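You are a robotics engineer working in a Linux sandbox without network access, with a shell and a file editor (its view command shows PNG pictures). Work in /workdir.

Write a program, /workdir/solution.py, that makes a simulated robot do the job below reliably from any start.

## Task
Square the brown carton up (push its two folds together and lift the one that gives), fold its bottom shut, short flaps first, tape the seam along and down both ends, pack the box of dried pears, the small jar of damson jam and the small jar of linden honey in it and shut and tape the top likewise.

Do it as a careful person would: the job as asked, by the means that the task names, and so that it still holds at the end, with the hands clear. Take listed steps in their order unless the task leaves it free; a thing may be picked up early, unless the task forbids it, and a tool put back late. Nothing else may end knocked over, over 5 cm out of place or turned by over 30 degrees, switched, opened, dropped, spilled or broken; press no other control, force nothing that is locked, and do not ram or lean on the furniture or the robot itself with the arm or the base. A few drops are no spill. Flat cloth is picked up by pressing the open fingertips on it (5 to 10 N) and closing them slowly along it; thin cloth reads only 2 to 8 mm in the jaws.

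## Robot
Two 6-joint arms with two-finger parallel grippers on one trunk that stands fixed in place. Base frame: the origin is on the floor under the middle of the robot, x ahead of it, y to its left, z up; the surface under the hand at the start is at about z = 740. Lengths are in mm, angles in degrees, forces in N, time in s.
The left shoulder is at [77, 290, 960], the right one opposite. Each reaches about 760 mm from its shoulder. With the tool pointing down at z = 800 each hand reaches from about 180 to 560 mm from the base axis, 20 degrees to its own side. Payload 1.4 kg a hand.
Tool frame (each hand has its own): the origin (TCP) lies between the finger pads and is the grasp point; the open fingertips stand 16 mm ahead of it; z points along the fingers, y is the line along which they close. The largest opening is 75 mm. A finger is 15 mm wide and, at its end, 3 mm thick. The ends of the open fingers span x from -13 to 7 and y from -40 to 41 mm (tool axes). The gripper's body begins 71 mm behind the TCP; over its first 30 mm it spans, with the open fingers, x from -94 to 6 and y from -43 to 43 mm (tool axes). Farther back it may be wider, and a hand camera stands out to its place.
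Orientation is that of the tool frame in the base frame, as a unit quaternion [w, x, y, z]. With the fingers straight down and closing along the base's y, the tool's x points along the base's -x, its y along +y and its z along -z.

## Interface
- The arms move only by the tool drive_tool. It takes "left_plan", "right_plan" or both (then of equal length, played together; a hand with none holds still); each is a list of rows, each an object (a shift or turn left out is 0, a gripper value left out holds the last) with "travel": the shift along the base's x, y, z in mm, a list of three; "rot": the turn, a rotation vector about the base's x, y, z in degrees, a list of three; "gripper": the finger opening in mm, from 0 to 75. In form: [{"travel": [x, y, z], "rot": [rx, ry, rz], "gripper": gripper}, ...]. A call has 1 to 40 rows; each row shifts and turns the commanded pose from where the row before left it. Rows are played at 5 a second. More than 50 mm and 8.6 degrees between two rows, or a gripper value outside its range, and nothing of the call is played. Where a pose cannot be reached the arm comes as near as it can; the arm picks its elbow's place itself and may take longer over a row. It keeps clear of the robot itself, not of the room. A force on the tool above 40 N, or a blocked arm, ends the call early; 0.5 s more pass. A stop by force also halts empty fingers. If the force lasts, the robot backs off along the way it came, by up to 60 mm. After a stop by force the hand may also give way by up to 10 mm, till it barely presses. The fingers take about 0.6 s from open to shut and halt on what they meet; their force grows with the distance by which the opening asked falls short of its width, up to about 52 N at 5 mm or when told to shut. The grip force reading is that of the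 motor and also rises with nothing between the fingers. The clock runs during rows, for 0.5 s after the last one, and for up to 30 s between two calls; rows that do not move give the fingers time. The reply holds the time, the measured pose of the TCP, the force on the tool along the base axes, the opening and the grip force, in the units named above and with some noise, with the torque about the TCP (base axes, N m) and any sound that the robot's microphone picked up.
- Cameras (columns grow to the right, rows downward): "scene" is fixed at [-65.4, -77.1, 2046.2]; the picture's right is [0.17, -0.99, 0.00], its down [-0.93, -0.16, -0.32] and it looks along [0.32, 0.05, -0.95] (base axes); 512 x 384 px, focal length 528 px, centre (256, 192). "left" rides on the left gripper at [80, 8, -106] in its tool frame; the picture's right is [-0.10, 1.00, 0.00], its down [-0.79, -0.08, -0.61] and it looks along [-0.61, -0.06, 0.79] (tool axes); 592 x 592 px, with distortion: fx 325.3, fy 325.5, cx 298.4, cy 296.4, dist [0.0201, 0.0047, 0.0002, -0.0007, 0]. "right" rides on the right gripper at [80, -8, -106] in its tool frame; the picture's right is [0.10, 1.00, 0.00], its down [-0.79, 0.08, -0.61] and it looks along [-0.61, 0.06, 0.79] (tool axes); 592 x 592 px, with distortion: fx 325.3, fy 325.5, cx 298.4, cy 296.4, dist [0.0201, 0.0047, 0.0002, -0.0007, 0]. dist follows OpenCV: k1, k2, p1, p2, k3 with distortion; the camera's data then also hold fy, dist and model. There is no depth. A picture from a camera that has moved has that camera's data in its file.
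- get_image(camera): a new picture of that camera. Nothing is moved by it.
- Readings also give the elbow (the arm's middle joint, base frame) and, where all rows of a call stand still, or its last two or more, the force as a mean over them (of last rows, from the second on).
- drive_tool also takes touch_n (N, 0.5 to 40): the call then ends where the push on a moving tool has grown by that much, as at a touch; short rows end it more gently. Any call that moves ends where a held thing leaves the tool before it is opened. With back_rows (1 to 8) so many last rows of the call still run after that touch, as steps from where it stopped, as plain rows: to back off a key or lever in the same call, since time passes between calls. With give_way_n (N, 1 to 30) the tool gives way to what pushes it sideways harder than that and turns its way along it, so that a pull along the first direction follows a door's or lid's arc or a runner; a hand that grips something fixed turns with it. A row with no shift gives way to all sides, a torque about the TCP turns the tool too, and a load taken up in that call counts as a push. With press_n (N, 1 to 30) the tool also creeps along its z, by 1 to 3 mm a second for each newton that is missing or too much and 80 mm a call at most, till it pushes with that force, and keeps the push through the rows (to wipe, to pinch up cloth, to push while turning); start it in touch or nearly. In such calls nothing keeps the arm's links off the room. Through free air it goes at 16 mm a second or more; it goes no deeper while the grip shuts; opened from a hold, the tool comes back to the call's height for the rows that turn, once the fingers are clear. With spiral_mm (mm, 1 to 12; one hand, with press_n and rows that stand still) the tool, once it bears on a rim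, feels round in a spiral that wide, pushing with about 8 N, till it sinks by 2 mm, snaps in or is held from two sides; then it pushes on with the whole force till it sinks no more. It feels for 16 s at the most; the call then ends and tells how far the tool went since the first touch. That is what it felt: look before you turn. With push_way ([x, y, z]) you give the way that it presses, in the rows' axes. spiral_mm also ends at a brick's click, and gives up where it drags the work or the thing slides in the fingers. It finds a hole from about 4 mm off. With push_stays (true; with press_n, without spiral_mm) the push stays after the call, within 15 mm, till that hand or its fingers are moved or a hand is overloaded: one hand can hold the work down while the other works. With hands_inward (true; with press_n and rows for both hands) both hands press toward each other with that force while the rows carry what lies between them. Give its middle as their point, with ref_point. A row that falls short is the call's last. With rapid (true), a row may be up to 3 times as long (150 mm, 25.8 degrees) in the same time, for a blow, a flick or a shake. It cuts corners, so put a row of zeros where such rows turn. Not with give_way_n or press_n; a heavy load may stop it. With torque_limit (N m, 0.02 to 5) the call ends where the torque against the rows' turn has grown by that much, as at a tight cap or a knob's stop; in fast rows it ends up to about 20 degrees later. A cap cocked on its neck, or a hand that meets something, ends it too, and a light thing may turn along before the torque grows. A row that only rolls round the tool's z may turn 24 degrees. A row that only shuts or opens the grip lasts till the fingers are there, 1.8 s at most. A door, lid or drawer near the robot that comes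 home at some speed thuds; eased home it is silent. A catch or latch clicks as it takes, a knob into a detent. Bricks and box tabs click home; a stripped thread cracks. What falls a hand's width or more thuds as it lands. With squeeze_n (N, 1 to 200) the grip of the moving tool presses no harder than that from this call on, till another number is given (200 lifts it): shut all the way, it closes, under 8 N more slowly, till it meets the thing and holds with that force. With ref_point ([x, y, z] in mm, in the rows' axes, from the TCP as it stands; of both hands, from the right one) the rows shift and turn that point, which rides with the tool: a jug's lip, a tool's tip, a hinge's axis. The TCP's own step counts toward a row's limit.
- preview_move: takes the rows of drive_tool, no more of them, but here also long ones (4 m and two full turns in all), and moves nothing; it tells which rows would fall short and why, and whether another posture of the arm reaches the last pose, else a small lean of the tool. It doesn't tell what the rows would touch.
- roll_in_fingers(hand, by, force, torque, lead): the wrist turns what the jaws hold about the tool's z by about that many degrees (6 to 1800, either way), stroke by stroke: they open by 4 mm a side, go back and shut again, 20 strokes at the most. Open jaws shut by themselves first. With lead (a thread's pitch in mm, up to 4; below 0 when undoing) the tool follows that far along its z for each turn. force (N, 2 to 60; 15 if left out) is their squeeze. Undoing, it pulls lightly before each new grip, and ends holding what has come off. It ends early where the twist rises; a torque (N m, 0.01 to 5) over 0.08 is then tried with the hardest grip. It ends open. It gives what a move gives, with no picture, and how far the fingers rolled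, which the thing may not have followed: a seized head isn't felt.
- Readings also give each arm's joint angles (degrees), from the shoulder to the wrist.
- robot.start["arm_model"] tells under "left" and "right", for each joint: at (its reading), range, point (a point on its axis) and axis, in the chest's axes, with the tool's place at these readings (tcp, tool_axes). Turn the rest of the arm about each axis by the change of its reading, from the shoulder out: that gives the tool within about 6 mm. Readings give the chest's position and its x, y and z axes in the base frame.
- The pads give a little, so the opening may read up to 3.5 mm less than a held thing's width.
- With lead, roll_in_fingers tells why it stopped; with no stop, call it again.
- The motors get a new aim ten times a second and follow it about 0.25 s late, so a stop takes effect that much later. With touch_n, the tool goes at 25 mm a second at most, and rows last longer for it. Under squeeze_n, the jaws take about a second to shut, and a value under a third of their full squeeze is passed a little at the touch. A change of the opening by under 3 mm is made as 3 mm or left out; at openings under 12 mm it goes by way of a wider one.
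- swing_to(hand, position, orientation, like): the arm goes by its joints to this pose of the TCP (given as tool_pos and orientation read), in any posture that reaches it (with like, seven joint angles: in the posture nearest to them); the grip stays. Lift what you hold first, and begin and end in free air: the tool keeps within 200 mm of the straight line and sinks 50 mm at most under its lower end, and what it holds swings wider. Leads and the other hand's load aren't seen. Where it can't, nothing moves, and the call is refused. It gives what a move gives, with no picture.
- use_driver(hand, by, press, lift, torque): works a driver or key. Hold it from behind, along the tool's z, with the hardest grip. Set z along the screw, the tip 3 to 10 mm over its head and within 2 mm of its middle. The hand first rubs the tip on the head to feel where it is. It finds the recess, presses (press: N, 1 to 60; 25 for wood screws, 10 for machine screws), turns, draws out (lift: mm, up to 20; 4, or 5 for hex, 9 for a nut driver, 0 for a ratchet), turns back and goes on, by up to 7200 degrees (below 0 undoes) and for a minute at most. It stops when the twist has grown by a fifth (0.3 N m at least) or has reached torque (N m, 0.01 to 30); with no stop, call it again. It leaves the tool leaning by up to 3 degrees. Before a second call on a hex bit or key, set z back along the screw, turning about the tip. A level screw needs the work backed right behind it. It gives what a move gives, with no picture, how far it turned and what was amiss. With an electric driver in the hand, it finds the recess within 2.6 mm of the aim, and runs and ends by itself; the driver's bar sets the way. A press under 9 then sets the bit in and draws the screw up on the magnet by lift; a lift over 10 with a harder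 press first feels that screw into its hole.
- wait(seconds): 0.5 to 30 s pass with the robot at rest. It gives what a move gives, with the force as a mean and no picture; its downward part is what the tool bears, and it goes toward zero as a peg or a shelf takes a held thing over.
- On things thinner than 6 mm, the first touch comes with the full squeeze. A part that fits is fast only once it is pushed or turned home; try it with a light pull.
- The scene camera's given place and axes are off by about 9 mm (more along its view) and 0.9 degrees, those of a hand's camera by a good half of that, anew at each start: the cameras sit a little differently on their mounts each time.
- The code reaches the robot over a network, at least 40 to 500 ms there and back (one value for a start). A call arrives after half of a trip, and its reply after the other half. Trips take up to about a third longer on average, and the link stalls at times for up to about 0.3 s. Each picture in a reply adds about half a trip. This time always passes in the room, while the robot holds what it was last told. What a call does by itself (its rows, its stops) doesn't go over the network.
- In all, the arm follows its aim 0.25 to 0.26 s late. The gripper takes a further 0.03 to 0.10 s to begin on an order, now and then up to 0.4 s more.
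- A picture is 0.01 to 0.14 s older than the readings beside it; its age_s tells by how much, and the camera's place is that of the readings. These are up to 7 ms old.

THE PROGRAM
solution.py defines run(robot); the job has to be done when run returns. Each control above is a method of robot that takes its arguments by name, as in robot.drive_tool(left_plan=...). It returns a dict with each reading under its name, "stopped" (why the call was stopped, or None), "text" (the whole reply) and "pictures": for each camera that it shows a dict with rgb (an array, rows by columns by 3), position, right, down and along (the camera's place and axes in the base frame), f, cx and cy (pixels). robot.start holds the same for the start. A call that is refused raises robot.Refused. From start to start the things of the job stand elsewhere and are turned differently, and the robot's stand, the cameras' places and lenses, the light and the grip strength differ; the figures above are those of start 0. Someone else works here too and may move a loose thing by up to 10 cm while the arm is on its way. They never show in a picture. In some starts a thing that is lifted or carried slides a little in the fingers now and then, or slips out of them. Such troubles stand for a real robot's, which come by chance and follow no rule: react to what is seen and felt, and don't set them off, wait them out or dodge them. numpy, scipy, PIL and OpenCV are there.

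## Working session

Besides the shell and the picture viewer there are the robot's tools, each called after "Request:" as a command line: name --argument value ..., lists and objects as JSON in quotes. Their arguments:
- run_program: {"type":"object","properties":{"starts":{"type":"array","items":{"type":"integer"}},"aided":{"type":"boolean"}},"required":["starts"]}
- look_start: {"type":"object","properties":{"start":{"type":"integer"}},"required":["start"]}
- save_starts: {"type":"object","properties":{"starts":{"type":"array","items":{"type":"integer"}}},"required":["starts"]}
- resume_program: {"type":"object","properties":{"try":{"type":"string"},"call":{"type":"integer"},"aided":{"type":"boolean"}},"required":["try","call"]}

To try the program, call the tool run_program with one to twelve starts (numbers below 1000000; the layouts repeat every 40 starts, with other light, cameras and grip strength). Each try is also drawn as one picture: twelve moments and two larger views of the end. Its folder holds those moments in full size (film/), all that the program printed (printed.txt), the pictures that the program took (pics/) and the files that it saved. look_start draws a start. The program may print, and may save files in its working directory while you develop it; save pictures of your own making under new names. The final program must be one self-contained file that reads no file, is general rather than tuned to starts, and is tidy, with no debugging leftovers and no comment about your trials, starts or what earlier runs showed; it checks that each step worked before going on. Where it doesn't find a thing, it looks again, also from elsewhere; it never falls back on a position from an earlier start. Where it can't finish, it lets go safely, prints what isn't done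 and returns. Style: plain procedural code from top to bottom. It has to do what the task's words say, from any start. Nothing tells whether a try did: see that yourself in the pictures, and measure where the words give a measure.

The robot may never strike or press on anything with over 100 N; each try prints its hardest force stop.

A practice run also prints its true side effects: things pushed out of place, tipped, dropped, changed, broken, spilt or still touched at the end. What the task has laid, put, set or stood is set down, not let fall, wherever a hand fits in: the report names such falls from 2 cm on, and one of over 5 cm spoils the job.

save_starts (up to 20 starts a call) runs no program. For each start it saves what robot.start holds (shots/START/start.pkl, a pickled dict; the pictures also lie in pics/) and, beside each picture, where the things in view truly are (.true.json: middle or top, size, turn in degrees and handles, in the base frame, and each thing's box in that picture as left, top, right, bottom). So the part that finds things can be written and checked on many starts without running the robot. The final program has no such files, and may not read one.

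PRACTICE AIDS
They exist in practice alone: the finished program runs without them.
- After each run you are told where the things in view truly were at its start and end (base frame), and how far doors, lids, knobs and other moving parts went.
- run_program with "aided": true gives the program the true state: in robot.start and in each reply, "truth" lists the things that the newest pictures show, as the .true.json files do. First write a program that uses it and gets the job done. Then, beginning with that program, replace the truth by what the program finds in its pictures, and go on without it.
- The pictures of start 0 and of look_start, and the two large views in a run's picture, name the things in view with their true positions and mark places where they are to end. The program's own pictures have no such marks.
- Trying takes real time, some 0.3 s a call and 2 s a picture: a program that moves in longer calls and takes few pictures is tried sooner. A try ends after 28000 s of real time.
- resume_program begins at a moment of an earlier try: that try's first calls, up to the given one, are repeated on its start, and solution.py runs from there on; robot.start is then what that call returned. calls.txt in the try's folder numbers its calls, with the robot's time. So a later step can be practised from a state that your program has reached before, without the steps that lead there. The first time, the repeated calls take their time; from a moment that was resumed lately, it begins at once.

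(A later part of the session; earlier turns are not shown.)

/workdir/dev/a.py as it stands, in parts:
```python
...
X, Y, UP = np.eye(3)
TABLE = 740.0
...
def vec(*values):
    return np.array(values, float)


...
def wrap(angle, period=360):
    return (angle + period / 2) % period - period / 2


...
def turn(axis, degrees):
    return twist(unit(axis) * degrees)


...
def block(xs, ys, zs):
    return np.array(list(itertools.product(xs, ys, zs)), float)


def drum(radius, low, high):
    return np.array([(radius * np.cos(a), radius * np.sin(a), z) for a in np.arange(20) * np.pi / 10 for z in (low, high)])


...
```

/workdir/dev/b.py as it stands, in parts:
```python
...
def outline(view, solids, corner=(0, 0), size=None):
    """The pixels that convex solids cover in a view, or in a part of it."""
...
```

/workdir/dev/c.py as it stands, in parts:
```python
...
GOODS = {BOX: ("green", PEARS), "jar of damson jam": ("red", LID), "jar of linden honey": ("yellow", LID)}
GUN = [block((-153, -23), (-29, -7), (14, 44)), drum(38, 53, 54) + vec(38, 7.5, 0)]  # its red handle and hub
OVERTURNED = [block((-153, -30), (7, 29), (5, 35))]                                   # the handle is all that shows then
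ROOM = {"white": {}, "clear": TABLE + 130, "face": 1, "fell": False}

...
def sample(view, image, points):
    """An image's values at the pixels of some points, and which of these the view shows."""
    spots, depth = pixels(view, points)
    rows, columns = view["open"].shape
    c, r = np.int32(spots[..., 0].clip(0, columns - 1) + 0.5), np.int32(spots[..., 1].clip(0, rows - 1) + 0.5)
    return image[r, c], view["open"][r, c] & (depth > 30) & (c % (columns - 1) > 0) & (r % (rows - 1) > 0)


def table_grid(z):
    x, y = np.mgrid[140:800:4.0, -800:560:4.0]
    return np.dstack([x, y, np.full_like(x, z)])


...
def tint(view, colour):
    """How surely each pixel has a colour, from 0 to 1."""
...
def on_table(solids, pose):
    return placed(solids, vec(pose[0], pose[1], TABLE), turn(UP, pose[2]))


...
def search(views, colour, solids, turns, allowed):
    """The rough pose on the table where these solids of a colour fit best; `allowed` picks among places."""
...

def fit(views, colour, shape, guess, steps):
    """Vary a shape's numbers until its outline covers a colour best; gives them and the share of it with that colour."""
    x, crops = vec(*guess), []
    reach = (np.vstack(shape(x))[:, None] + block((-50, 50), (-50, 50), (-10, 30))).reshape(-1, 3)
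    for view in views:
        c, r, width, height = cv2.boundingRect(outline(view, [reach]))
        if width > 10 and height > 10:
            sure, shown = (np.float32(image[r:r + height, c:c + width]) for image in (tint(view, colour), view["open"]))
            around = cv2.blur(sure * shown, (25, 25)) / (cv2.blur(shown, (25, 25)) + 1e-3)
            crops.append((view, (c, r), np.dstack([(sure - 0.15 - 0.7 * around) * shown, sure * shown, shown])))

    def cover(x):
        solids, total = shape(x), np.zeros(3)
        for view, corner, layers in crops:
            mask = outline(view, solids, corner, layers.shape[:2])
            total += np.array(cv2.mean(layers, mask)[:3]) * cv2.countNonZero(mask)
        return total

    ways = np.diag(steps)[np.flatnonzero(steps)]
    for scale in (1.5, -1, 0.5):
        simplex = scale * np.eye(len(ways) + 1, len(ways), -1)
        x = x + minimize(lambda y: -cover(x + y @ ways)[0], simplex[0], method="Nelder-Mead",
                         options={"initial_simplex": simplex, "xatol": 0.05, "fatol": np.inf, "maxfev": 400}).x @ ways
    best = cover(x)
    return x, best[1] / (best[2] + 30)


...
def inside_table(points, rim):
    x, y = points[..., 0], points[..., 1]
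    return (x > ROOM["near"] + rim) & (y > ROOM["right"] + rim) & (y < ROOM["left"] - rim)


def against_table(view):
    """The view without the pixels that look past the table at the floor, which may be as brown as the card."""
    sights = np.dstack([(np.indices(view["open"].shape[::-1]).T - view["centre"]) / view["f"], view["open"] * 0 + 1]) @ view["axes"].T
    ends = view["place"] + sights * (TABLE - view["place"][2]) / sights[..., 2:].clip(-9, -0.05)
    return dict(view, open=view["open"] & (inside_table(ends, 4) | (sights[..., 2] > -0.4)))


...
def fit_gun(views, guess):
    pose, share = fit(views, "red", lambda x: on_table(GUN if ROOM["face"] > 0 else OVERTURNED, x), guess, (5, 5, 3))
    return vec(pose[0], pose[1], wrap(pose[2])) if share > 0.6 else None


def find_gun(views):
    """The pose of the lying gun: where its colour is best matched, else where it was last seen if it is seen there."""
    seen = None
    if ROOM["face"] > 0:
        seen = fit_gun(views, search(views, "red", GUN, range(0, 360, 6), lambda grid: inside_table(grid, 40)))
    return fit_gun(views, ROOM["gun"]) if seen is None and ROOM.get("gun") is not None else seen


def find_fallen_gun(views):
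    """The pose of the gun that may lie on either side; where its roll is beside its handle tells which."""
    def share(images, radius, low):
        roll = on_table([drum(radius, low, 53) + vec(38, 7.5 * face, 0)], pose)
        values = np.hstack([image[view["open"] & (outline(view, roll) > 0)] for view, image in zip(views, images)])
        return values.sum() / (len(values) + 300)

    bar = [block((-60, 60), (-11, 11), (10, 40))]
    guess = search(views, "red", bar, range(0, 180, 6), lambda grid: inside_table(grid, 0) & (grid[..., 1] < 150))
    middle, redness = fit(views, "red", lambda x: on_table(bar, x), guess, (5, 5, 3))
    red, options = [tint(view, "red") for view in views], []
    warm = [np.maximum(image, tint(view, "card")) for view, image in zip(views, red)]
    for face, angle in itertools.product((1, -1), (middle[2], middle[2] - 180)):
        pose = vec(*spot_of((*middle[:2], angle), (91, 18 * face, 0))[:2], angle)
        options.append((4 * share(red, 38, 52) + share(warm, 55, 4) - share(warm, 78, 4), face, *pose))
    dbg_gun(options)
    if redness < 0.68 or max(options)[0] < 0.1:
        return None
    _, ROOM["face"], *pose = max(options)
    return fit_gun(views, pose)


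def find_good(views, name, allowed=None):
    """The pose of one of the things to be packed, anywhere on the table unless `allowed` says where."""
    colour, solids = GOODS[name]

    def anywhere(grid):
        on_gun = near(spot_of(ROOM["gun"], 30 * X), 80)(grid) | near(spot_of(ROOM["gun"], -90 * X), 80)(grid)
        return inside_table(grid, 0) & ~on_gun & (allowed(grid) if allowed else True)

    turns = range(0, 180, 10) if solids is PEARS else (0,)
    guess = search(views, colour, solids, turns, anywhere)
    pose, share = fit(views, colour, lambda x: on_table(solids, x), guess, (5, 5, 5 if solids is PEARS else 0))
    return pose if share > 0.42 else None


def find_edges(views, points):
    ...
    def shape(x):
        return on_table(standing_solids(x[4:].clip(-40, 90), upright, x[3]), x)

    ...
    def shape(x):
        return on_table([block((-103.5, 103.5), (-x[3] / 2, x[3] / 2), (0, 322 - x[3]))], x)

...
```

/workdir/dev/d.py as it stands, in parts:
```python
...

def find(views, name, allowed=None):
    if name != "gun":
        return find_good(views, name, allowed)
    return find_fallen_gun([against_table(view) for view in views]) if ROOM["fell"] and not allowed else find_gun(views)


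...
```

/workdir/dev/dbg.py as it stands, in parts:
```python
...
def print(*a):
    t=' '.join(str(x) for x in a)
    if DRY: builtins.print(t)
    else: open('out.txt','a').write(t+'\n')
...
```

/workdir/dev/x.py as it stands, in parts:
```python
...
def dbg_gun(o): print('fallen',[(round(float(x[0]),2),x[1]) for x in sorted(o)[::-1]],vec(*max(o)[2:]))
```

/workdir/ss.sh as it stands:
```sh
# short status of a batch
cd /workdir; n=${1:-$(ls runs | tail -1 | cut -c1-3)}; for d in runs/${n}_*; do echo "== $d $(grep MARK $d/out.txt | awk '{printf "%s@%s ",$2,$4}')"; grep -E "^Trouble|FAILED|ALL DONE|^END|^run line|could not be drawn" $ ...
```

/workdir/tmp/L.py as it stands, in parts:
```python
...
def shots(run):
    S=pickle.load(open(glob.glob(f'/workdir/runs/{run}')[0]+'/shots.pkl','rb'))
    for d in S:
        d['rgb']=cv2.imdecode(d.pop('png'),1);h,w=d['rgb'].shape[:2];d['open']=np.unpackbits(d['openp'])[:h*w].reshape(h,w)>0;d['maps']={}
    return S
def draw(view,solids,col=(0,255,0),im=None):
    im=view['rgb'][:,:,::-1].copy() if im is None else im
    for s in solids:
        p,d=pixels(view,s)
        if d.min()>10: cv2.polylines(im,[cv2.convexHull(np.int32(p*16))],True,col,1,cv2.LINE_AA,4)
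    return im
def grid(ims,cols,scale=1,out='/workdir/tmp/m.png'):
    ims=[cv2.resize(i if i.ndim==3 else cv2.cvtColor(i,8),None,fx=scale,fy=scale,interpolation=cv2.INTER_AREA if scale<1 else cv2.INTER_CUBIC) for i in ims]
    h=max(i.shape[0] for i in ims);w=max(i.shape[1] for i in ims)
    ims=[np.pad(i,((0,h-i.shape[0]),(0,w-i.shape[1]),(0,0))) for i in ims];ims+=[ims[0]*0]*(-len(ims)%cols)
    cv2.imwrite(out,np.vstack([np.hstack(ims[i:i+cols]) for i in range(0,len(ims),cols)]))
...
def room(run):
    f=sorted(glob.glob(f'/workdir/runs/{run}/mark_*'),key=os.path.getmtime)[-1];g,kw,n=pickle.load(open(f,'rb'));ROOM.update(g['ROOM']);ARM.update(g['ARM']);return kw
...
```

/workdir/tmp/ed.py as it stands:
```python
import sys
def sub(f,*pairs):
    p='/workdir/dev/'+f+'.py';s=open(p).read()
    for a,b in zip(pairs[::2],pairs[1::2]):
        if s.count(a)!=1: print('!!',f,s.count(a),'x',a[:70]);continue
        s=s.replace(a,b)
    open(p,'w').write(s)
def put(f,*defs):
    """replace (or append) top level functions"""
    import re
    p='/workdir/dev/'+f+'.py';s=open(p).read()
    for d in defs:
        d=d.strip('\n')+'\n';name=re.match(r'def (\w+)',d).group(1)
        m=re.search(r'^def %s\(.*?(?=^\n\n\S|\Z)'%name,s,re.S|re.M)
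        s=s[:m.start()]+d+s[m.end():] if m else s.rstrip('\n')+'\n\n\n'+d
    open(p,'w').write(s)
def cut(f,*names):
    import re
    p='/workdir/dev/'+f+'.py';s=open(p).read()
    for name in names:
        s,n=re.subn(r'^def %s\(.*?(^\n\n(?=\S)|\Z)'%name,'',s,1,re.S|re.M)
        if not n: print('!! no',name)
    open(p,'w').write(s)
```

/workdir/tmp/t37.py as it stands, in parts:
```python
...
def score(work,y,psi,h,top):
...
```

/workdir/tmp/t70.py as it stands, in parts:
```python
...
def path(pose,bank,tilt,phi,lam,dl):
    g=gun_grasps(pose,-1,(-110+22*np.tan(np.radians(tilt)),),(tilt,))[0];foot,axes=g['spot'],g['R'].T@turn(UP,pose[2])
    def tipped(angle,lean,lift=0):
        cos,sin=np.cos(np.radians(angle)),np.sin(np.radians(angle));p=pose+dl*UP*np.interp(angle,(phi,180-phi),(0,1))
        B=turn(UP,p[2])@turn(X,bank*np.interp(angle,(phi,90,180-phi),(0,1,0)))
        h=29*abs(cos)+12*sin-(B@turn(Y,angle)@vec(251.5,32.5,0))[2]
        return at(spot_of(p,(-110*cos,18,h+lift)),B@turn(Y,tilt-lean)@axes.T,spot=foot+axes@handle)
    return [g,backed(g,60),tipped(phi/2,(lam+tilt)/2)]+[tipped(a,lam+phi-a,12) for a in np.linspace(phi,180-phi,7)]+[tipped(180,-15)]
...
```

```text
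truly, at the start (base frame, mm): brown carton middle [446.0, -31.0, 742.0], turned -75.0 degrees; box of dried pears middle [648.0, 197.0, 770.0], turned -98.0 degrees; brown carton inside top [403.0, -43.0, 813.0], turned -75.0 degrees; small jar of damson jam middle [620.0, 29.0, 776.0], turned 70.0 degrees; small jar of linden honey middle [533.0, 219.0, 776.0], turned -125.0 degrees; brown carton front bottom flap middle [363.0, -54.0, 742.0], turned to 0.0 degrees (shut 90.0, open 0.0); brown carton left bottom flap middle [359.0, -24.0, 748.0], turned to 0.0 degrees (shut 90.0, open 0.0); brown carton back bottom flap middle [399.0, -189.0, 751.0], turned to 0.0 degrees (shut 90.0, open 0.0); brown carton left wall middle [438.0, -2.0, 748.0], turned to 2.0 degrees (shut 90.0, open 0.0); brown carton back wall middle [483.0, -166.0, 751.0], turned to 178.0 degrees (shut 90.0, open 0.0); brown carton left top flap middle [518.0, 19.0, 748.0], turned to 0.0 degrees (shut 90.0, open 0.0); brown carton front top flap middle [529.0, -9.0, 742.0], turned to 0.0 degrees (shut 90.0, open 0.0); brown carton back top flap middle [566.0, -144.0, 751.0], turned to 0.0 degrees (shut 90.0, open 0.0)
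truly, at the end (base frame, mm): brown carton middle [477.0, -24.0, 792.0], turned -56.0 degrees; brown carton back top flap middle [391.0, -90.0, 843.0], turned to 90.3 degrees (shut 90.0, open 0.0); brown carton right top flap middle [455.0, -122.0, 839.0], turned to 90.0 degrees (shut 90.0, open 0.0); brown carton back wall middle [361.0, -110.0, 792.0], turned to 92.6 degrees (shut 90.0, open 0.0); brown carton right wall middle [476.0, -151.0, 792.0], turned to 87.4 degrees (shut 90.0, open 0.0); brown carton front top flap middle [447.0, -44.0, 843.0], turned to 90.3 degrees (shut 90.0, open 0.0); brown carton back bottom flap middle [391.0, -90.0, 742.0], turned to 90.0 degrees (shut 90.0, open 0.0); brown carton left top flap middle [383.0, -11.0, 839.0], turned to 90.0 degrees (shut 90.0, open 0.0); red tape gun middle [535.0, -533.0, 769.0], turned 31.0 degrees; brown carton left wall middle [362.0, 18.0, 792.0], turned to 87.4 degrees (shut 90.0, open 0.0); folded green t-shirt middle [477.0, 690.0, 771.0], turned -89.0 degrees
truly, parts that move: brown carton front bottom flap turns from 90 (shut) to 0 (open) degrees: 0 at the start, -2.6 to 90.3 on the way, 90 at the end; brown carton left bottom flap turns from 90 (shut) to 0 (open) degrees: 0 at the start, -1.3 to 117.6 on the way, 89.7 at the end; brown carton back bottom flap turns from 90 (shut) to 0 (open) degrees: 0 at the start, -5.5 to 90.4 on the way, 90 at the end; brown carton left wall turns from 90 (shut) to 0 (open) degrees: 2 at the start, 2 to 133.8 on the way, 87.4 at the end; brown carton back wall turns from 90 (shut) to 0 (open) degrees: 178 at the start, 46.2 to 178 on the way, 92.6 at the end; brown carton left top flap turns from 90 (shut) to 0 (open) degrees: 0 at the start, 0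 to 101.1 on the way, 90 at the end; brown carton front top flap turns from 90 (shut) to 0 (open) degrees: 0 at the start, -2 to 90.3 on the way, 90.3 at the end; brown carton back top flap turns from 90 (shut) to 0 (open) degrees: 0 at the start, -0.9 to 90.3 on the way, 90.3 at the end

start 16: the program ran to its end; ended at 783 s after 372 calls; force stops 0; side effects: none; picture: runs/089_start16/film.png
truly, at the start (base frame, mm): box of dried pears middle [673.0, 39.0, 770.0], turned -23.0 degrees; brown carton inside top [541.0, -253.0, 813.0], turned -128.0 degrees; small jar of damson jam middle [499.0, -45.0, 776.0], turned 69.0 degrees; small jar of linden honey middle [589.0, -78.0, 776.0], turned -34.0 degrees; brown carton back bottom flap middle [422.0, -338.0, 751.0], turned to 0.0 degrees (shut 90.0, open 0.0); brown carton right bottom flap middle [406.0, -364.0, 744.0], turned to -0.0 degrees (shut 90.0, open 0.0); brown carton front bottom flap middle [508.0, -228.0, 742.0], turned to 0.0 degrees (shut 90.0, open 0.0); brown carton left bottom flap middle [529.0, -206.0, 748.0], turned to 0.0 degrees (shut 90.0, open 0.0); brown carton back wall middle [490.0, -391.0, 751.0], turned to 178.0 degrees (shut 90.0, open 0.0); brown carton left wall middle [594.0, -257.0, 748.0], turned to 2.0 degrees (shut 90.0, open 0.0); brown carton back top flap middle [558.0, -444.0, 751.0], turned to 0.0 degrees (shut 90.0, open 0.0); brown carton front top flap middle [644.0, -334.0, 742.0], turned to 0.0 degrees (shut 90.0, open 0.0); brown carton left top flap middle [659.0, -308.0, 748.0], turned to 0.0 degrees (shut 90.0, open 0.0)
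truly, at the end (base frame, mm): brown carton middle [378.0, -121.0, 861.0], turned -53.0 degrees; box of dried pears middle [408.0, 267.0, 770.0], turned -37.0 degrees; brown carton inside top [436.0, -78.0, 906.0], turned -53.0 degrees; small jar of damson jam middle [522.0, 277.0, 776.0], turned 104.0 degrees; small jar of linden honey middle [590.0, 234.0, 776.0], turned -5.0 degrees; brown carton front bottom flap middle [401.0, -104.0, 934.0], turned to 52.7 degrees (shut 90.0, open 0.0); brown carton right bottom flap middle [477.0, -131.0, 910.0], turned to 87.8 degrees (shut 90.0, open 0.0); brown carton right wall middle [498.0, -160.0, 861.0], turned to 88.8 degrees (shut 90.0, open 0.0); brown carton front top flap middle [379.0, -120.0, 775.0], turned to 1.8 degrees (shut 90.0, open 0.0); brown carton left bottom flap middle [396.0, -26.0, 910.0], turned to 87.8 degrees (shut 90.0, open 0.0); brown carton back bottom flap middle [472.0, -54.0, 934.0], turned to 52.0 degrees (shut 90.0, open 0.0); brown carton right top flap middle [497.0, -160.0, 779.0], turned to 0.0 degrees (shut 90.0, open 0.0); brown carton left wall middle [375.0, 3.0, 861.0], turned to 88.8 degrees (shut 90.0, open 0.0); red tape gun middle [520.0, -597.0, 767.0], turned 135.0 degrees; folded green t-shirt middle [527.0, 590.0, 771.0], turned -89.0 degrees; brown carton left top flap middle [376.0, 2.0, 779.0], turned to 1.2 degrees (shut 90.0, open 0.0)
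truly, parts that move: brown carton back bottom flap turns from 90 (shut) to 0 (open) degrees: 0 at the start, -7.7 to 90.3 on the way, 52 at the end; brown carton right bottom flap turns from 90 (shut) to 0 (open) degrees: -0 at the start, -0 to 107.4 on the way, 87.8 at the end; brown carton front bottom flap turns from 90 (shut) to 0 (open) degrees: 0 at the start, -3 to 90.3 on the way, 52.7 at the end; brown carton left bottom flap turns from 90 (shut) to 0 (open) degrees: 0 at the start, -1.2 to 118.5 on the way, 87.8 at the end; brown carton back wall turns from 90 (shut) to 0 (open) degrees: 178 at the start, 45 to 178 on the way, 91.2 at the end; brown carton left wall turns from 90 (shut) to 0 (open) degrees: 2 at the start, 2 to 135 on the way, 88.8 at the end; brown carton back top flap turns from 90 (shut) to 0 (open) degrees: 0 at the start, -0.6 to 4.9 on the way, 1.4 at the end; brown carton front top flap turns from 90 (shut) to 0 (open) degrees: 0 at the start, -0.9 to 3.7 on the way, 1.8 at the end

start 22: the program ran to its end; ended at 1827 s after 905 calls; force stops 0; side effects: none; picture: runs/089_start22/film.png
truly, at the start (base frame, mm): brown carton middle [487.0, -115.0, 742.0], turned -79.0 degrees; box of dried pears middle [614.0, 164.0, 770.0], turned -97.0 degrees; brown carton inside top [443.0, -124.0, 813.0], turned -79.0 degrees; small jar of damson jam middle [405.0, 133.0, 776.0], turned 2.0 degrees; small jar of linden honey middle [483.0, 239.0, 776.0], turned -126.0 degrees; brown carton left bottom flap middle [400.0, -101.0, 748.0], turned to 0.0 degrees (shut 90.0, open 0.0); brown carton front bottom flap middle [402.0, -132.0, 742.0], turned to 0.0 degrees (shut 90.0, open 0.0); brown carton left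 wall middle [481.0, -86.0, 748.0], turned to 2.0 degrees (shut 90.0, open 0.0); brown carton back bottom flap middle [429.0, -269.0, 751.0], turned to 0.0 degrees (shut 90.0, open 0.0); brown carton back wall middle [514.0, -252.0, 751.0], turned to 178.0 degrees (shut 90.0, open 0.0); brown carton left top flap middle [562.0, -70.0, 748.0], turned to 0.0 degrees (shut 90.0, open 0.0); brown carton front top flap middle [572.0, -98.0, 742.0], turned to 0.0 degrees (shut 90.0, open 0.0); folded green t-shirt middle [427.0, 740.0, 771.0], turned -89.0 degrees; brown carton back top flap middle [599.0, -236.0, 751.0], turned to 0.0 degrees (shut 90.0, open 0.0); folded blue t-shirt middle [430.0, 745.0, 750.0], turned -91.0 degrees
truly, at the end (base frame, mm): brown carton middle [489.0, -42.0, 792.0], turned -60.0 degrees; brown carton back top flap middle [398.0, -102.0, 843.0], turned to 89.4 degrees (shut 90.0, open 0.0); brown carton right top flap middle [460.0, -139.0, 839.0], turned to 89.7 degrees (shut 90.0, open 0.0); brown carton back wall middle [367.0, -120.0, 792.0], turned to 92.6 degrees (shut 90.0, open 0.0); brown carton right wall middle [479.0, -169.0, 792.0], turned to 87.4 degrees (shut 90.0, open 0.0); red tape gun middle [488.0, -509.0, 769.0], turned 22.0 degrees; brown carton front top flap middle [458.0, -60.0, 843.0], turned to 90.0 degrees (shut 90.0, open 0.0); brown carton back bottom flap middle [398.0, -102.0, 742.0], turned to 90.0 degrees (shut 90.0, open 0.0); brown carton left top flap middle [396.0, -23.0, 839.0], turned to 89.7 degrees (shut 90.0, open 0.0); brown carton left wall middle [377.0, 7.0, 792.0], turned to 87.4 degrees (shut 90.0, open 0.0)
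truly, parts that move: brown carton left bottom flap turns from 90 (shut) to 0 (open) degrees: 0 at the start, -0.7 to 113.7 on the way, 89.7 at the end; brown carton front bottom flap turns from 90 (shut) to 0 (open) degrees: 0 at the start, -1.5 to 90.4 on the way, 90 at the end; brown carton left wall turns from 90 (shut) to 0 (open) degrees: 2 at the start, 2 to 135 on the way, 87.4 at the end; brown carton back bottom flap turns from 90 (shut) to 0 (open) degrees: 0 at the start, -5.9 to 90.3 on the way, 90 at the end; brown carton back wall turns from 90 (shut) to 0 (open) degrees: 178 at the start, 45 to 178 on the way, 92.6 at the end; brown carton left top flap turns from 90 (shut) to 0 (open) degrees: 0 at the start, -0.3 to 102.9 on the way, 89.7 at the end; brown carton front top flap turns from 90 (shut) to 0 (open) degrees: 0 at the start, -1.6 to 90.3 on the way, 90 at the end; brown carton back top flap turns from 90 (shut) to 0 (open) degrees: 0 at the start, -0.9 to 90.3 on the way, 89.4 at the end
```

```bash
cd /workdir && ./ss.sh | cut -c1-230
```

```text
== runs/089_start10 m0@43 m1@94 m2@138 m3@230 m4@303 m5@388 m6@471 m7@518 m8@561 m9@601 m10@703 
1 Trouble in taping one half of the top: the tape gun is out of reach.
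3 Trouble in taping one half of the top: the right hand finds no way to its work.
1 FAILED taping one half of the top
1 END call 749 t=1465 cpu=42
== runs/089_start12 m0@42 m1@94 m2@139 m3@226 m4@385 m5@473 m6@513 m7@563 m8@603 m9@645 m10@757 m11@804 m12@879 m13@901 
1 Trouble in taping one half of the bottom: a move was stopped (stopped in row 7 (right hand): the held thing left the tool; the commanded pose is now t
1 ALL DONE
1 END call 901 t=1790 cpu=52
== runs/089_start16 m0@45 m1@113 m2@171 m3@264 
1 Trouble in taping one half of the bottom: a move was stopped (stopped in row 9 (right hand): the held thing left the tool; the commanded pose is now t
1 Trouble in taping one half of the bottom: the gun was not found again.
1 Trouble in taping one half of the bottom: the tape gun is out of reach.
1 Trouble in taping one half of the bottom: the right hand finds no way to its work.
1 FAILED taping one half of the bottom
1 END call 372 t=782 cpu=37
== runs/089_start2 m0@45 m1@104 m2@146 m3@243 m4@314 m5@404 
4 Trouble in turning the carton over: the right hand finds no way to its work.
1 FAILED turning the carton over
1 END call 474 t=927 cpu=35
== runs/089_start22 m0@44 m1@99 m2@140 m3@235 m4@308 m5@395 m6@440 m7@492 m8@530 m9@568 m10@678 m11@731 m12@887 m13@905 
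1 Trouble in taping the other half of the top: the tape did not stick all along.
1 ALL DONE
1 END call 905 t=1826 cpu=53
== runs/089_start3 m0@44 
4 Trouble in making room: the left hand finds no way to its work.
1 FAILED making room
1 END call 99 t=151 cpu=17
== runs/089_start44 m0@44 m1@137 m2@201 m3@297 m4@371 m5@459 m6@504 m7@557 m8@601 m9@648 m10@744 m11@796 m12@877 m13@898 
1 Trouble in making room: a move was stopped (stopped in row 11 (left hand): the held thing left the tool; the commanded pose is now the measured one).
1 ALL DONE
1 END call 898 t=1881 cpu=50
== runs/089_start45 m0@44 m1@124 m2@173 m3@261 m4@333 m5@422 m6@463 m7@512 m8@545 m9@581 m10@683 m11@733 
1 Trouble in making room: a move was stopped (stopped in row 7 (left hand): the held thing left the tool; the commanded pose is now the measured one).
1 Trouble in taping the other half of the top: a move was stopped (stopped in row 12 (right hand): the held thing left the tool; the commanded pose is n
1 Trouble in taping the other half of the top: the gun was not found again.
1 Trouble in taping the other half of the top: the tape gun is out of reach.
1 Trouble in taping the other half of the top: a move was stopped (stopped in row 14 (right hand): the force on the tool passed its limit at 40 N (the r
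1 FAILED taping the other half of the top
1 END call 884 t=2060 cpu=56
== runs/089_start6 m0@45 m1@74 m2@148 m3@238 m4@310 
1 Trouble in taping the other half of the bottom: a move was stopped (stopped in row 9 (right hand): the held thing left the tool; the commanded pose is
2 Trouble in taping the other half of the bottom: the gun could not be taken hold of.
1 Trouble in taping the other half of the bottom: a move was stopped (stopped in row 17 (right hand): the force on the tool passed its limit at 63 N (th
1 FAILED taping the other half of the bottom
1 END call 544 t=1159 cpu=45
== runs/089_start7 m0@44 m1@99 m2@144 m3@237 m4@304 m5@393 m6@437 m7@490 m8@525 m9@562 m10@666 m11@717 m12@796 m13@819 
1 ALL DONE
1 END call 819 t=1893 cpu=49
== runs/089_start81 m0@44 m1@103 m2@167 m3@254 m4@324 m5@416 m6@459 m7@508 m8@540 m9@574 m10@672 m11@726 m12@798 m13@822 
1 ALL DONE
1 END call 822 t=1623 cpu=49
== runs/089_start9 m0@45 m1@86 m2@133 m3@231 m4@297 m5@393 m6@433 m7@482 m8@519 m9@564 m10@657 m11@711 m12@789 m13@808 
1 ALL DONE
1 END call 808 t=1556 cpu=48
```

```bash
cd /workdir
f(){ sed -e "s/ [BFKLR][bt]\?[a-z]*-\?[0-9]\+\b//g" | cut -c1-190; }
echo 10; tail -14 runs/089_start10/out.txt | head -9 | f; echo 3; tail -12 runs/089_start3/out.txt | head -6| f; echo 2; tail -22 runs/089_start2/out.txt | head -10 | f
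```

```text
10
702 standing [416 -73 -57  90] 0.95 err [-1.3 -0.4  0.1] 
702 flaps [52 58] L e-3,3,-2,-1,-3 g75 R e-4,-1,2,0,-2 g75 C[358, -114, 792] y123 t90 ft51 lt88 rt88 lw87
MARK m10 call 703 t=1403 C[358, -114, 792] y123 t90 ft51 lt88 rt88 lw87
707 standing [416 -73 -57  90] 0.95 err [-0.9 -0.5 -0.1] 
Trouble in taping one half of the top: the tape gun is out of reach.
711 tape line 1707 raise_gun line 1607 L e-6,5,-3,-1,2 g75 R e-2,2,0,1,0 g75 C[358, -114, 792] y123 t90 ft51 lt88 rt88 lw87
Trouble in taping one half of the top: the right hand finds no way to its work.
719 tape line 1705 move_gun line 1599 hook_gun line 1555 first_fit line 805 L e0,0,2,-1,0 g75 R e-6,-1,-2,0,1 g75 C[358, -114, 792] y123 t90 ft51 lt88 rt88 lw87
Trouble in taping one half of the top: the right hand finds no way to its work.
3
{'near': 140, 'left': 500, 'right': -800, 'back': 630, 'work': 415} [ 399.3 -528.    16.4]
MARK m0 call 44 t=69 
Trouble in making room: the left hand finds no way to its work.
50 make_room line 1133 park line 1114 pull_nearer line 1097 first_fit line 805 L e2,-4,2,0,2 g75 R e0,0,-1,0,2 g0 C[350, -147, 742] y-71 t0
Trouble in making room: the left hand finds no way to its work.
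63 make_room line 1133 park line 1114 pull_nearer line 1097 first_fit line 805 L e2,-3,4,0,1 g75 R e0,0,2,0,2 g20 C[350, -147, 742] y-71 t0
2
408 standing [424 -77 -52  87] 0.92 err [0.7 1.5 1.1] 
423 standing [410 -79 -95  87] 0.94 err [-0.3 -0.   0.6] 
427 tumbled [409 -81 -96 147] 0.94  
427 turns 2 L e2,4,1,-1,0 g75 R e0,0,-2,0,1 g75 C[481, -90, 861] y84 t90 fb90 lb89 rb89 lw87
438 tumbled [466 -85 -98 169] 0.96  
438 turns 1 L e3,4,2,0,-3 g75 R e0,1,1,-1,-2 g75 C[433, -83, 885] y82 t180 fb90 lb89 rb89 lw87
Trouble in turning the carton over: the right hand finds no way to its work.
438 turn_over line 1761 tumble line 1747 first_fit line 805 L e3,4,2,0,-3 g75 R e0,1,1,-1,-2 g75 C[433, -83, 885] y82 t180 fb90 lb89 rb89 lw87
448 tumbled [468 -84 -98 173] 0.97  
448 turns 1 L e-3,-3,0,1,-2 g75 R e-4,3,-1,-2,-2 g75 C[433, -83, 885] y82 t180 fb90 lb89 rb89 lw87
```

```bash
cd /workdir/tmp; python3 - <<'E'
from L import *
import L
L.dbg_gun=lambda o:print([(round(float(x[0]),2),x[1]) for x in sorted(o)[::-1]],end=' ')
room('089_start10');S=shots('089_start10');v=[v for v in S if 'pick' in v['by']][-1];p=find_gun([v]);print(v['n'],ROOM['gun'],p,ROOM['right'],ROOM['near'])
ims=[draw(v,on_table(GUN,p))]
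for r in (16,45,6):
    room('089_start%d'%r);S=shots('089_start%d'%r);n0=int([l for l in open('../runs/089_start%d/out.txt'%r) if 'right hand): the held' in l and '!' in l][0].split()[1]);V=[v for v in S if v['n']>n0];ROOM['fell']=True
    print(r,n0,ROOM['right'],V[0]['n'],V[0]['truth']['red tape gun']);print(find([V[0]],'gun'));ims.append(V[0]['rgb'][:,:,::-1])
grid(ims,4,0.55)
E
```

```text
711 [ 425. -450.   54.] [ 543.9 -733.7  177.5] -800.0 288.0
16 307 -800.0 317 {'name': 'red tape gun', 'centre': [527.0, -582.0, 767.0], 'size': [307.0, 125.0, 58.0], 'yaw': 137.0, 'tilt': 176, 'foot_top_z': [727.0, 808.0], 'handles': [[584.0, -658.0, 761.0]]}
[(0.0, 1), (0.0, -1), (-0.03, -1), (-0.03, 1)] None
45 798 -800.0 810 {'name': 'red tape gun', 'centre': [460.0, -434.0, 789.0], 'size': [307.0, 125.0, 58.0], 'yaw': 119.0, 'tilt': 90, 'foot_top_z': [676.0, 903.0], 'handles': [[505.0, -516.0, 772.0]]}
[(0.07, 1), (-0.01, -1), (-0.02, -1), (-0.06, 1)] None
6 380 -800.0 392 {'name': 'red tape gun', 'centre': [420.0, -307.0, 827.0], 'size': [307.0, 125.0, 58.0], 'yaw': 89.0, 'tilt': 90, 'foot_top_z': [671.0, 983.0], 'handles': [[419.0, -356.0, 908.0]]}
[(0.17, 1), (-0.01, 1), (-0.02, -1), (-0.19, -1)] [ 584.  -358.6  145.5]
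```

View /workdir/tmp/m.png

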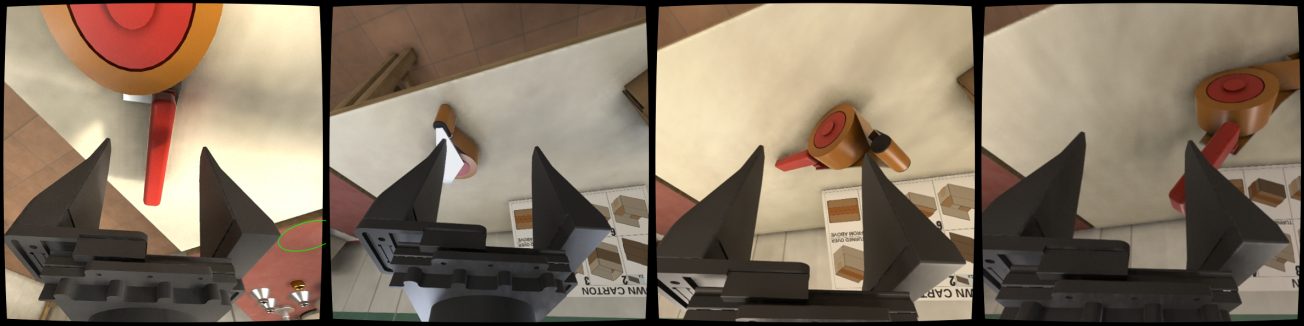

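```bash
cd /workdir && python3 - <<'E'
import sys;sys.path.insert(0,'tmp')
from ed import *
sub('c','ROOM = {"white": {}, "clear": TABLE + 130, "face": 1, "fell": False}','''ROLL = vec(38, 7.5, 0)
PLATE = vec((-27, -33, 2), (-27, 27, 2), (78, 27, 2), (150, -45, 2), (135, -60, 2))
LIES = ((0, 0), (180, -4), (-90, -21), (-90, 47), (90, -6))                           # its roll and pitch: on a side, on an edge
ROOM = {"white": {}, "clear": TABLE + 130, "face": 1, "fell": False}''','drum(38, 53, 54) + vec(38, 7.5, 0)]  #','drum(38, 53, 54) + ROLL]             #')
s=open('dev/c.py').read().replace('ROLL = vec(38, 7.5, 0)\n','').replace('GUN = [block','ROLL = vec(38, 7.5, 0)                                                                # the middle of the tape gun\'s roll\nGUN = [block');open('dev/c.py','w').write(s)
put('c','''
def find_gun(views, allowed=None):
    """The pose of the lying gun: where its colour is best matched, else where it was last seen if it is seen there."""
    views, seen = [against_table(view) for view in views], None
    if ROOM["face"] > 0:
        seen = fit_gun(views, search(views, "red", GUN, range(0, 360, 6), allowed or (lambda grid: inside_table(grid, 40))))
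    return fit_gun(views, ROOM["gun"]) if seen is None and ROOM.get("gun") is not None else seen
''','''
def find_fallen_gun(views):
    """The pose of the gun that may lie on either side or on an edge; notes how it lies."""
    def match(pose, parts, hub_side):
        handle, roll, plate, *hubs = on_table(parts, pose)
        total = np.zeros(3)
        for view, (red, orange) in zip(views, images):
            behind = int((view["place"] - plate[0]) @ turn(UP, pose[2]) @ hub_side < 0)
            hub, tape, cover = outline(view, [hubs[behind]]), outline(view, [roll]), outline(view, [plate] * behind)
            for image, mask in ((red, hub | outline(view, [handle]) & ~tape), (orange, tape & ~hub)):
                total += np.array(cv2.mean(image, mask & ~cover)[:3]) * cv2.countNonZero(mask & ~cover)
        return total

    views, found = [against_table(view) for view in views], []
    images = [[standing_out(tint(view, colour), view["open"], size) for colour, size in (("red", 61), ("card", 121))] for view in views]
    grid = table_grid(TABLE)[::3, :180:3].reshape(-1, 1, 3)
    for roll, pitch in LIES:
        R = turn(Y, pitch) @ turn(X, roll)
        parts = [(part - 29 * UP) @ R.T for part in (GUN[0], drum(55, 4, 54) + ROLL, PLATE, GUN[1], GUN[1] - 50 * UP,
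                                                     block(range(-143, -30, 15), (-18,), (29,)), drum(46, 29, 29)[::10] + ROLL)]
        parts = [part - np.vstack(parts)[:, 2].min() * UP for part in parts]
        scores = np.zeros((36, len(grid)))
        for i, (view, pair), k in itertools.product(range(36), zip(views, images), (0, 1)):
            values, shown = sample(view, pair[k][..., 0], grid + parts[5 + k] @ turn(UP, -10 * i))
            scores[i] += (values * shown).sum(1)
        for i in np.argsort(-scores.max(1))[:3]:
            guess = vec(*grid[scores[i].argmax(), 0, :2], 10 * i)
            pose = climb(lambda x: match(x, parts[:5], R @ UP)[0], guess, (8, 8, 5), (1,))
            found.append((*match(pose, parts[:5], R @ UP), *pose, roll, pitch))
    dbg_gun(found)
    _, matched, area, x, y, angle, *lie = max(found)
    if matched < 0.65 * area + 500:
        return None
    ROOM.update(lie=lie, face=round(np.cos(np.radians(lie[0]))))
    return vec(x, y, wrap(angle))
''','''
def fit(views, colour, shape, guess, steps):
    """Vary a shape's numbers until its outline covers a colour best; gives them and the share of it with that colour."""
    def cover(x):
        solids, total = shape(x), np.zeros(3)
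        for view, corner, layers in crops:
            mask = outline(view, solids, corner, layers.shape[:2])
            total += np.array(cv2.mean(layers, mask)[:3]) * cv2.countNonZero(mask)
        return total

    crops, reach = [], (np.vstack(shape(vec(*guess)))[:, None] + block((-50, 50), (-50, 50), (-10, 30))).reshape(-1, 3)
    for view in views:
        c, r, width, height = cv2.boundingRect(outline(view, [reach]))
        if width > 10 and height > 10:
            crops.append((view, (c, r), standing_out(*(image[r:r + height, c:c + width] for image in (tint(view, colour), view["open"])), 25)))
    x = climb(lambda y: cover(y)[0], vec(*guess), steps, (1.5, -1, 0.5))
    best = cover(x)
    return x, best[1] / (best[2] + 30)
''')
sub('c','def fit(views, colour, shape, guess, steps):','''def standing_out(sure, shown, size):
    """Three layers: how far each pixel's colour stands out from those round it, how sure that colour is, and what is shown."""
    sure, shown = np.float32(sure), np.float32(shown)
    around = cv2.blur(sure * shown, (size, size)) / (cv2.blur(shown, (size, size)) + 1e-3)
    return np.dstack([(sure - 0.15 - 0.7 * around) * shown, sure * shown, shown])


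def climb(score, x, steps, scales):
    """The numbers near x that score best; those with a step of 0 stay as they are."""
    ways = np.diag(steps)[np.flatnonzero(steps)]
    for scale in scales:
        simplex = scale * np.eye(len(ways) + 1, len(ways), -1)
        x = x + minimize(lambda y: -score(x + y @ ways), simplex[0], method="Nelder-Mead",
                         options={"initial_simplex": simplex, "xatol": 0.05, "fatol": np.inf, "maxfev": 400}).x @ ways
    return x


def fit(views, colour, shape, guess, steps):''')
put('d','''
def find(views, name, allowed=None):
    return find_gun(views, allowed) if name == "gun" else find_good(views, name, allowed)
''')
E
sed -i '/^def dbg_gun/d' dev/x.py; echo "def dbg_gun(o): print(ROBOT[0].n,'fallen',[int(max(x[0] for x in o if x[-2:]==l)) for l in LIES],'%.2f'%(max(o)[1]/(max(o)[2]+1)),vec(*max(o)[2:]),[TR.get('red tape gun',{}).get(k) for k in('centre','yaw','tilt')])" >> dev/x.py
cd tmp; cat > t71.py <<'E'
from L import *
import L
L.dbg_gun=lambda o:print([int(max(x[0] for x in o if x[-2:]==l)) for l in LIES],'%.2f'%(max(o)[1]/(max(o)[2]+1)),vec(*max(o)[2:]),end=' ')
def tst(V):
    t=V[0]['truth']['red tape gun'];t0=time.time();p=find_fallen_gun(V);print(len(V),p is not None,t['centre'],t['yaw'],t['tilt'],'%.0fs'%(time.time()-t0))
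room('085_start2');S=shots('085_start2');tst(S[-3:])
for r,n0 in ((16,307),(45,798),(6,380)):
    room('089_start%d'%r);V=[v for v in shots('089_start%d'%r) if v['n']>n0 and 'seek' in v['by'] and v['camera']=='right'];V=[v for v in V if v['truth']['red tape gun']['centre']==V[0]['truth']['red tape gun']['centre']]
    tst(V[:1]);tst(V[:4])
E
python3 t71.py
```

```text
[3172, 10956, 2860, 1989, 1241] 0.79 [28499.    403.2  -509.8    41.4   180.     -4. ] 3 True [403.0, -509.0, 767.0] 41.0 176 3s
[-652, -28, 894, 553, 804] 0.40 [6620.   444.  -492.5  167.6  -90.   -21. ] 1 False [527.0, -582.0, 767.0] 137.0 176 1s
[-652, -28, 894, 553, 804] 0.40 [6620.   444.  -492.5  167.6  -90.   -21. ] 1 False [527.0, -582.0, 767.0] 137.0 176 1s
[2404, 1609, 5943, 1665, 3963] 0.92 [12388.    456.7  -434.4   120.4   -90.    -21. ] 1 True [460.0, -434.0, 789.0] 119.0 90 1s
[5856, 3671, 14409, 5727, 9727] 0.91 [31323.    457.   -433.2   120.1   -90.    -21. ] 4 True [460.0, -434.0, 789.0] 119.0 90 4s
[3254, 298, 2920, 7297, 293] 0.84 [20069.    416.5  -308.8    91.1   -90.     47. ] 1 True [420.0, -307.0, 827.0] 89.0 90 1s
[3254, 298, 2920, 7297, 293] 0.84 [20069.    416.5  -308.8    91.1   -90.     47. ] 1 True [420.0, -307.0, 827.0] 89.0 90 1s
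```

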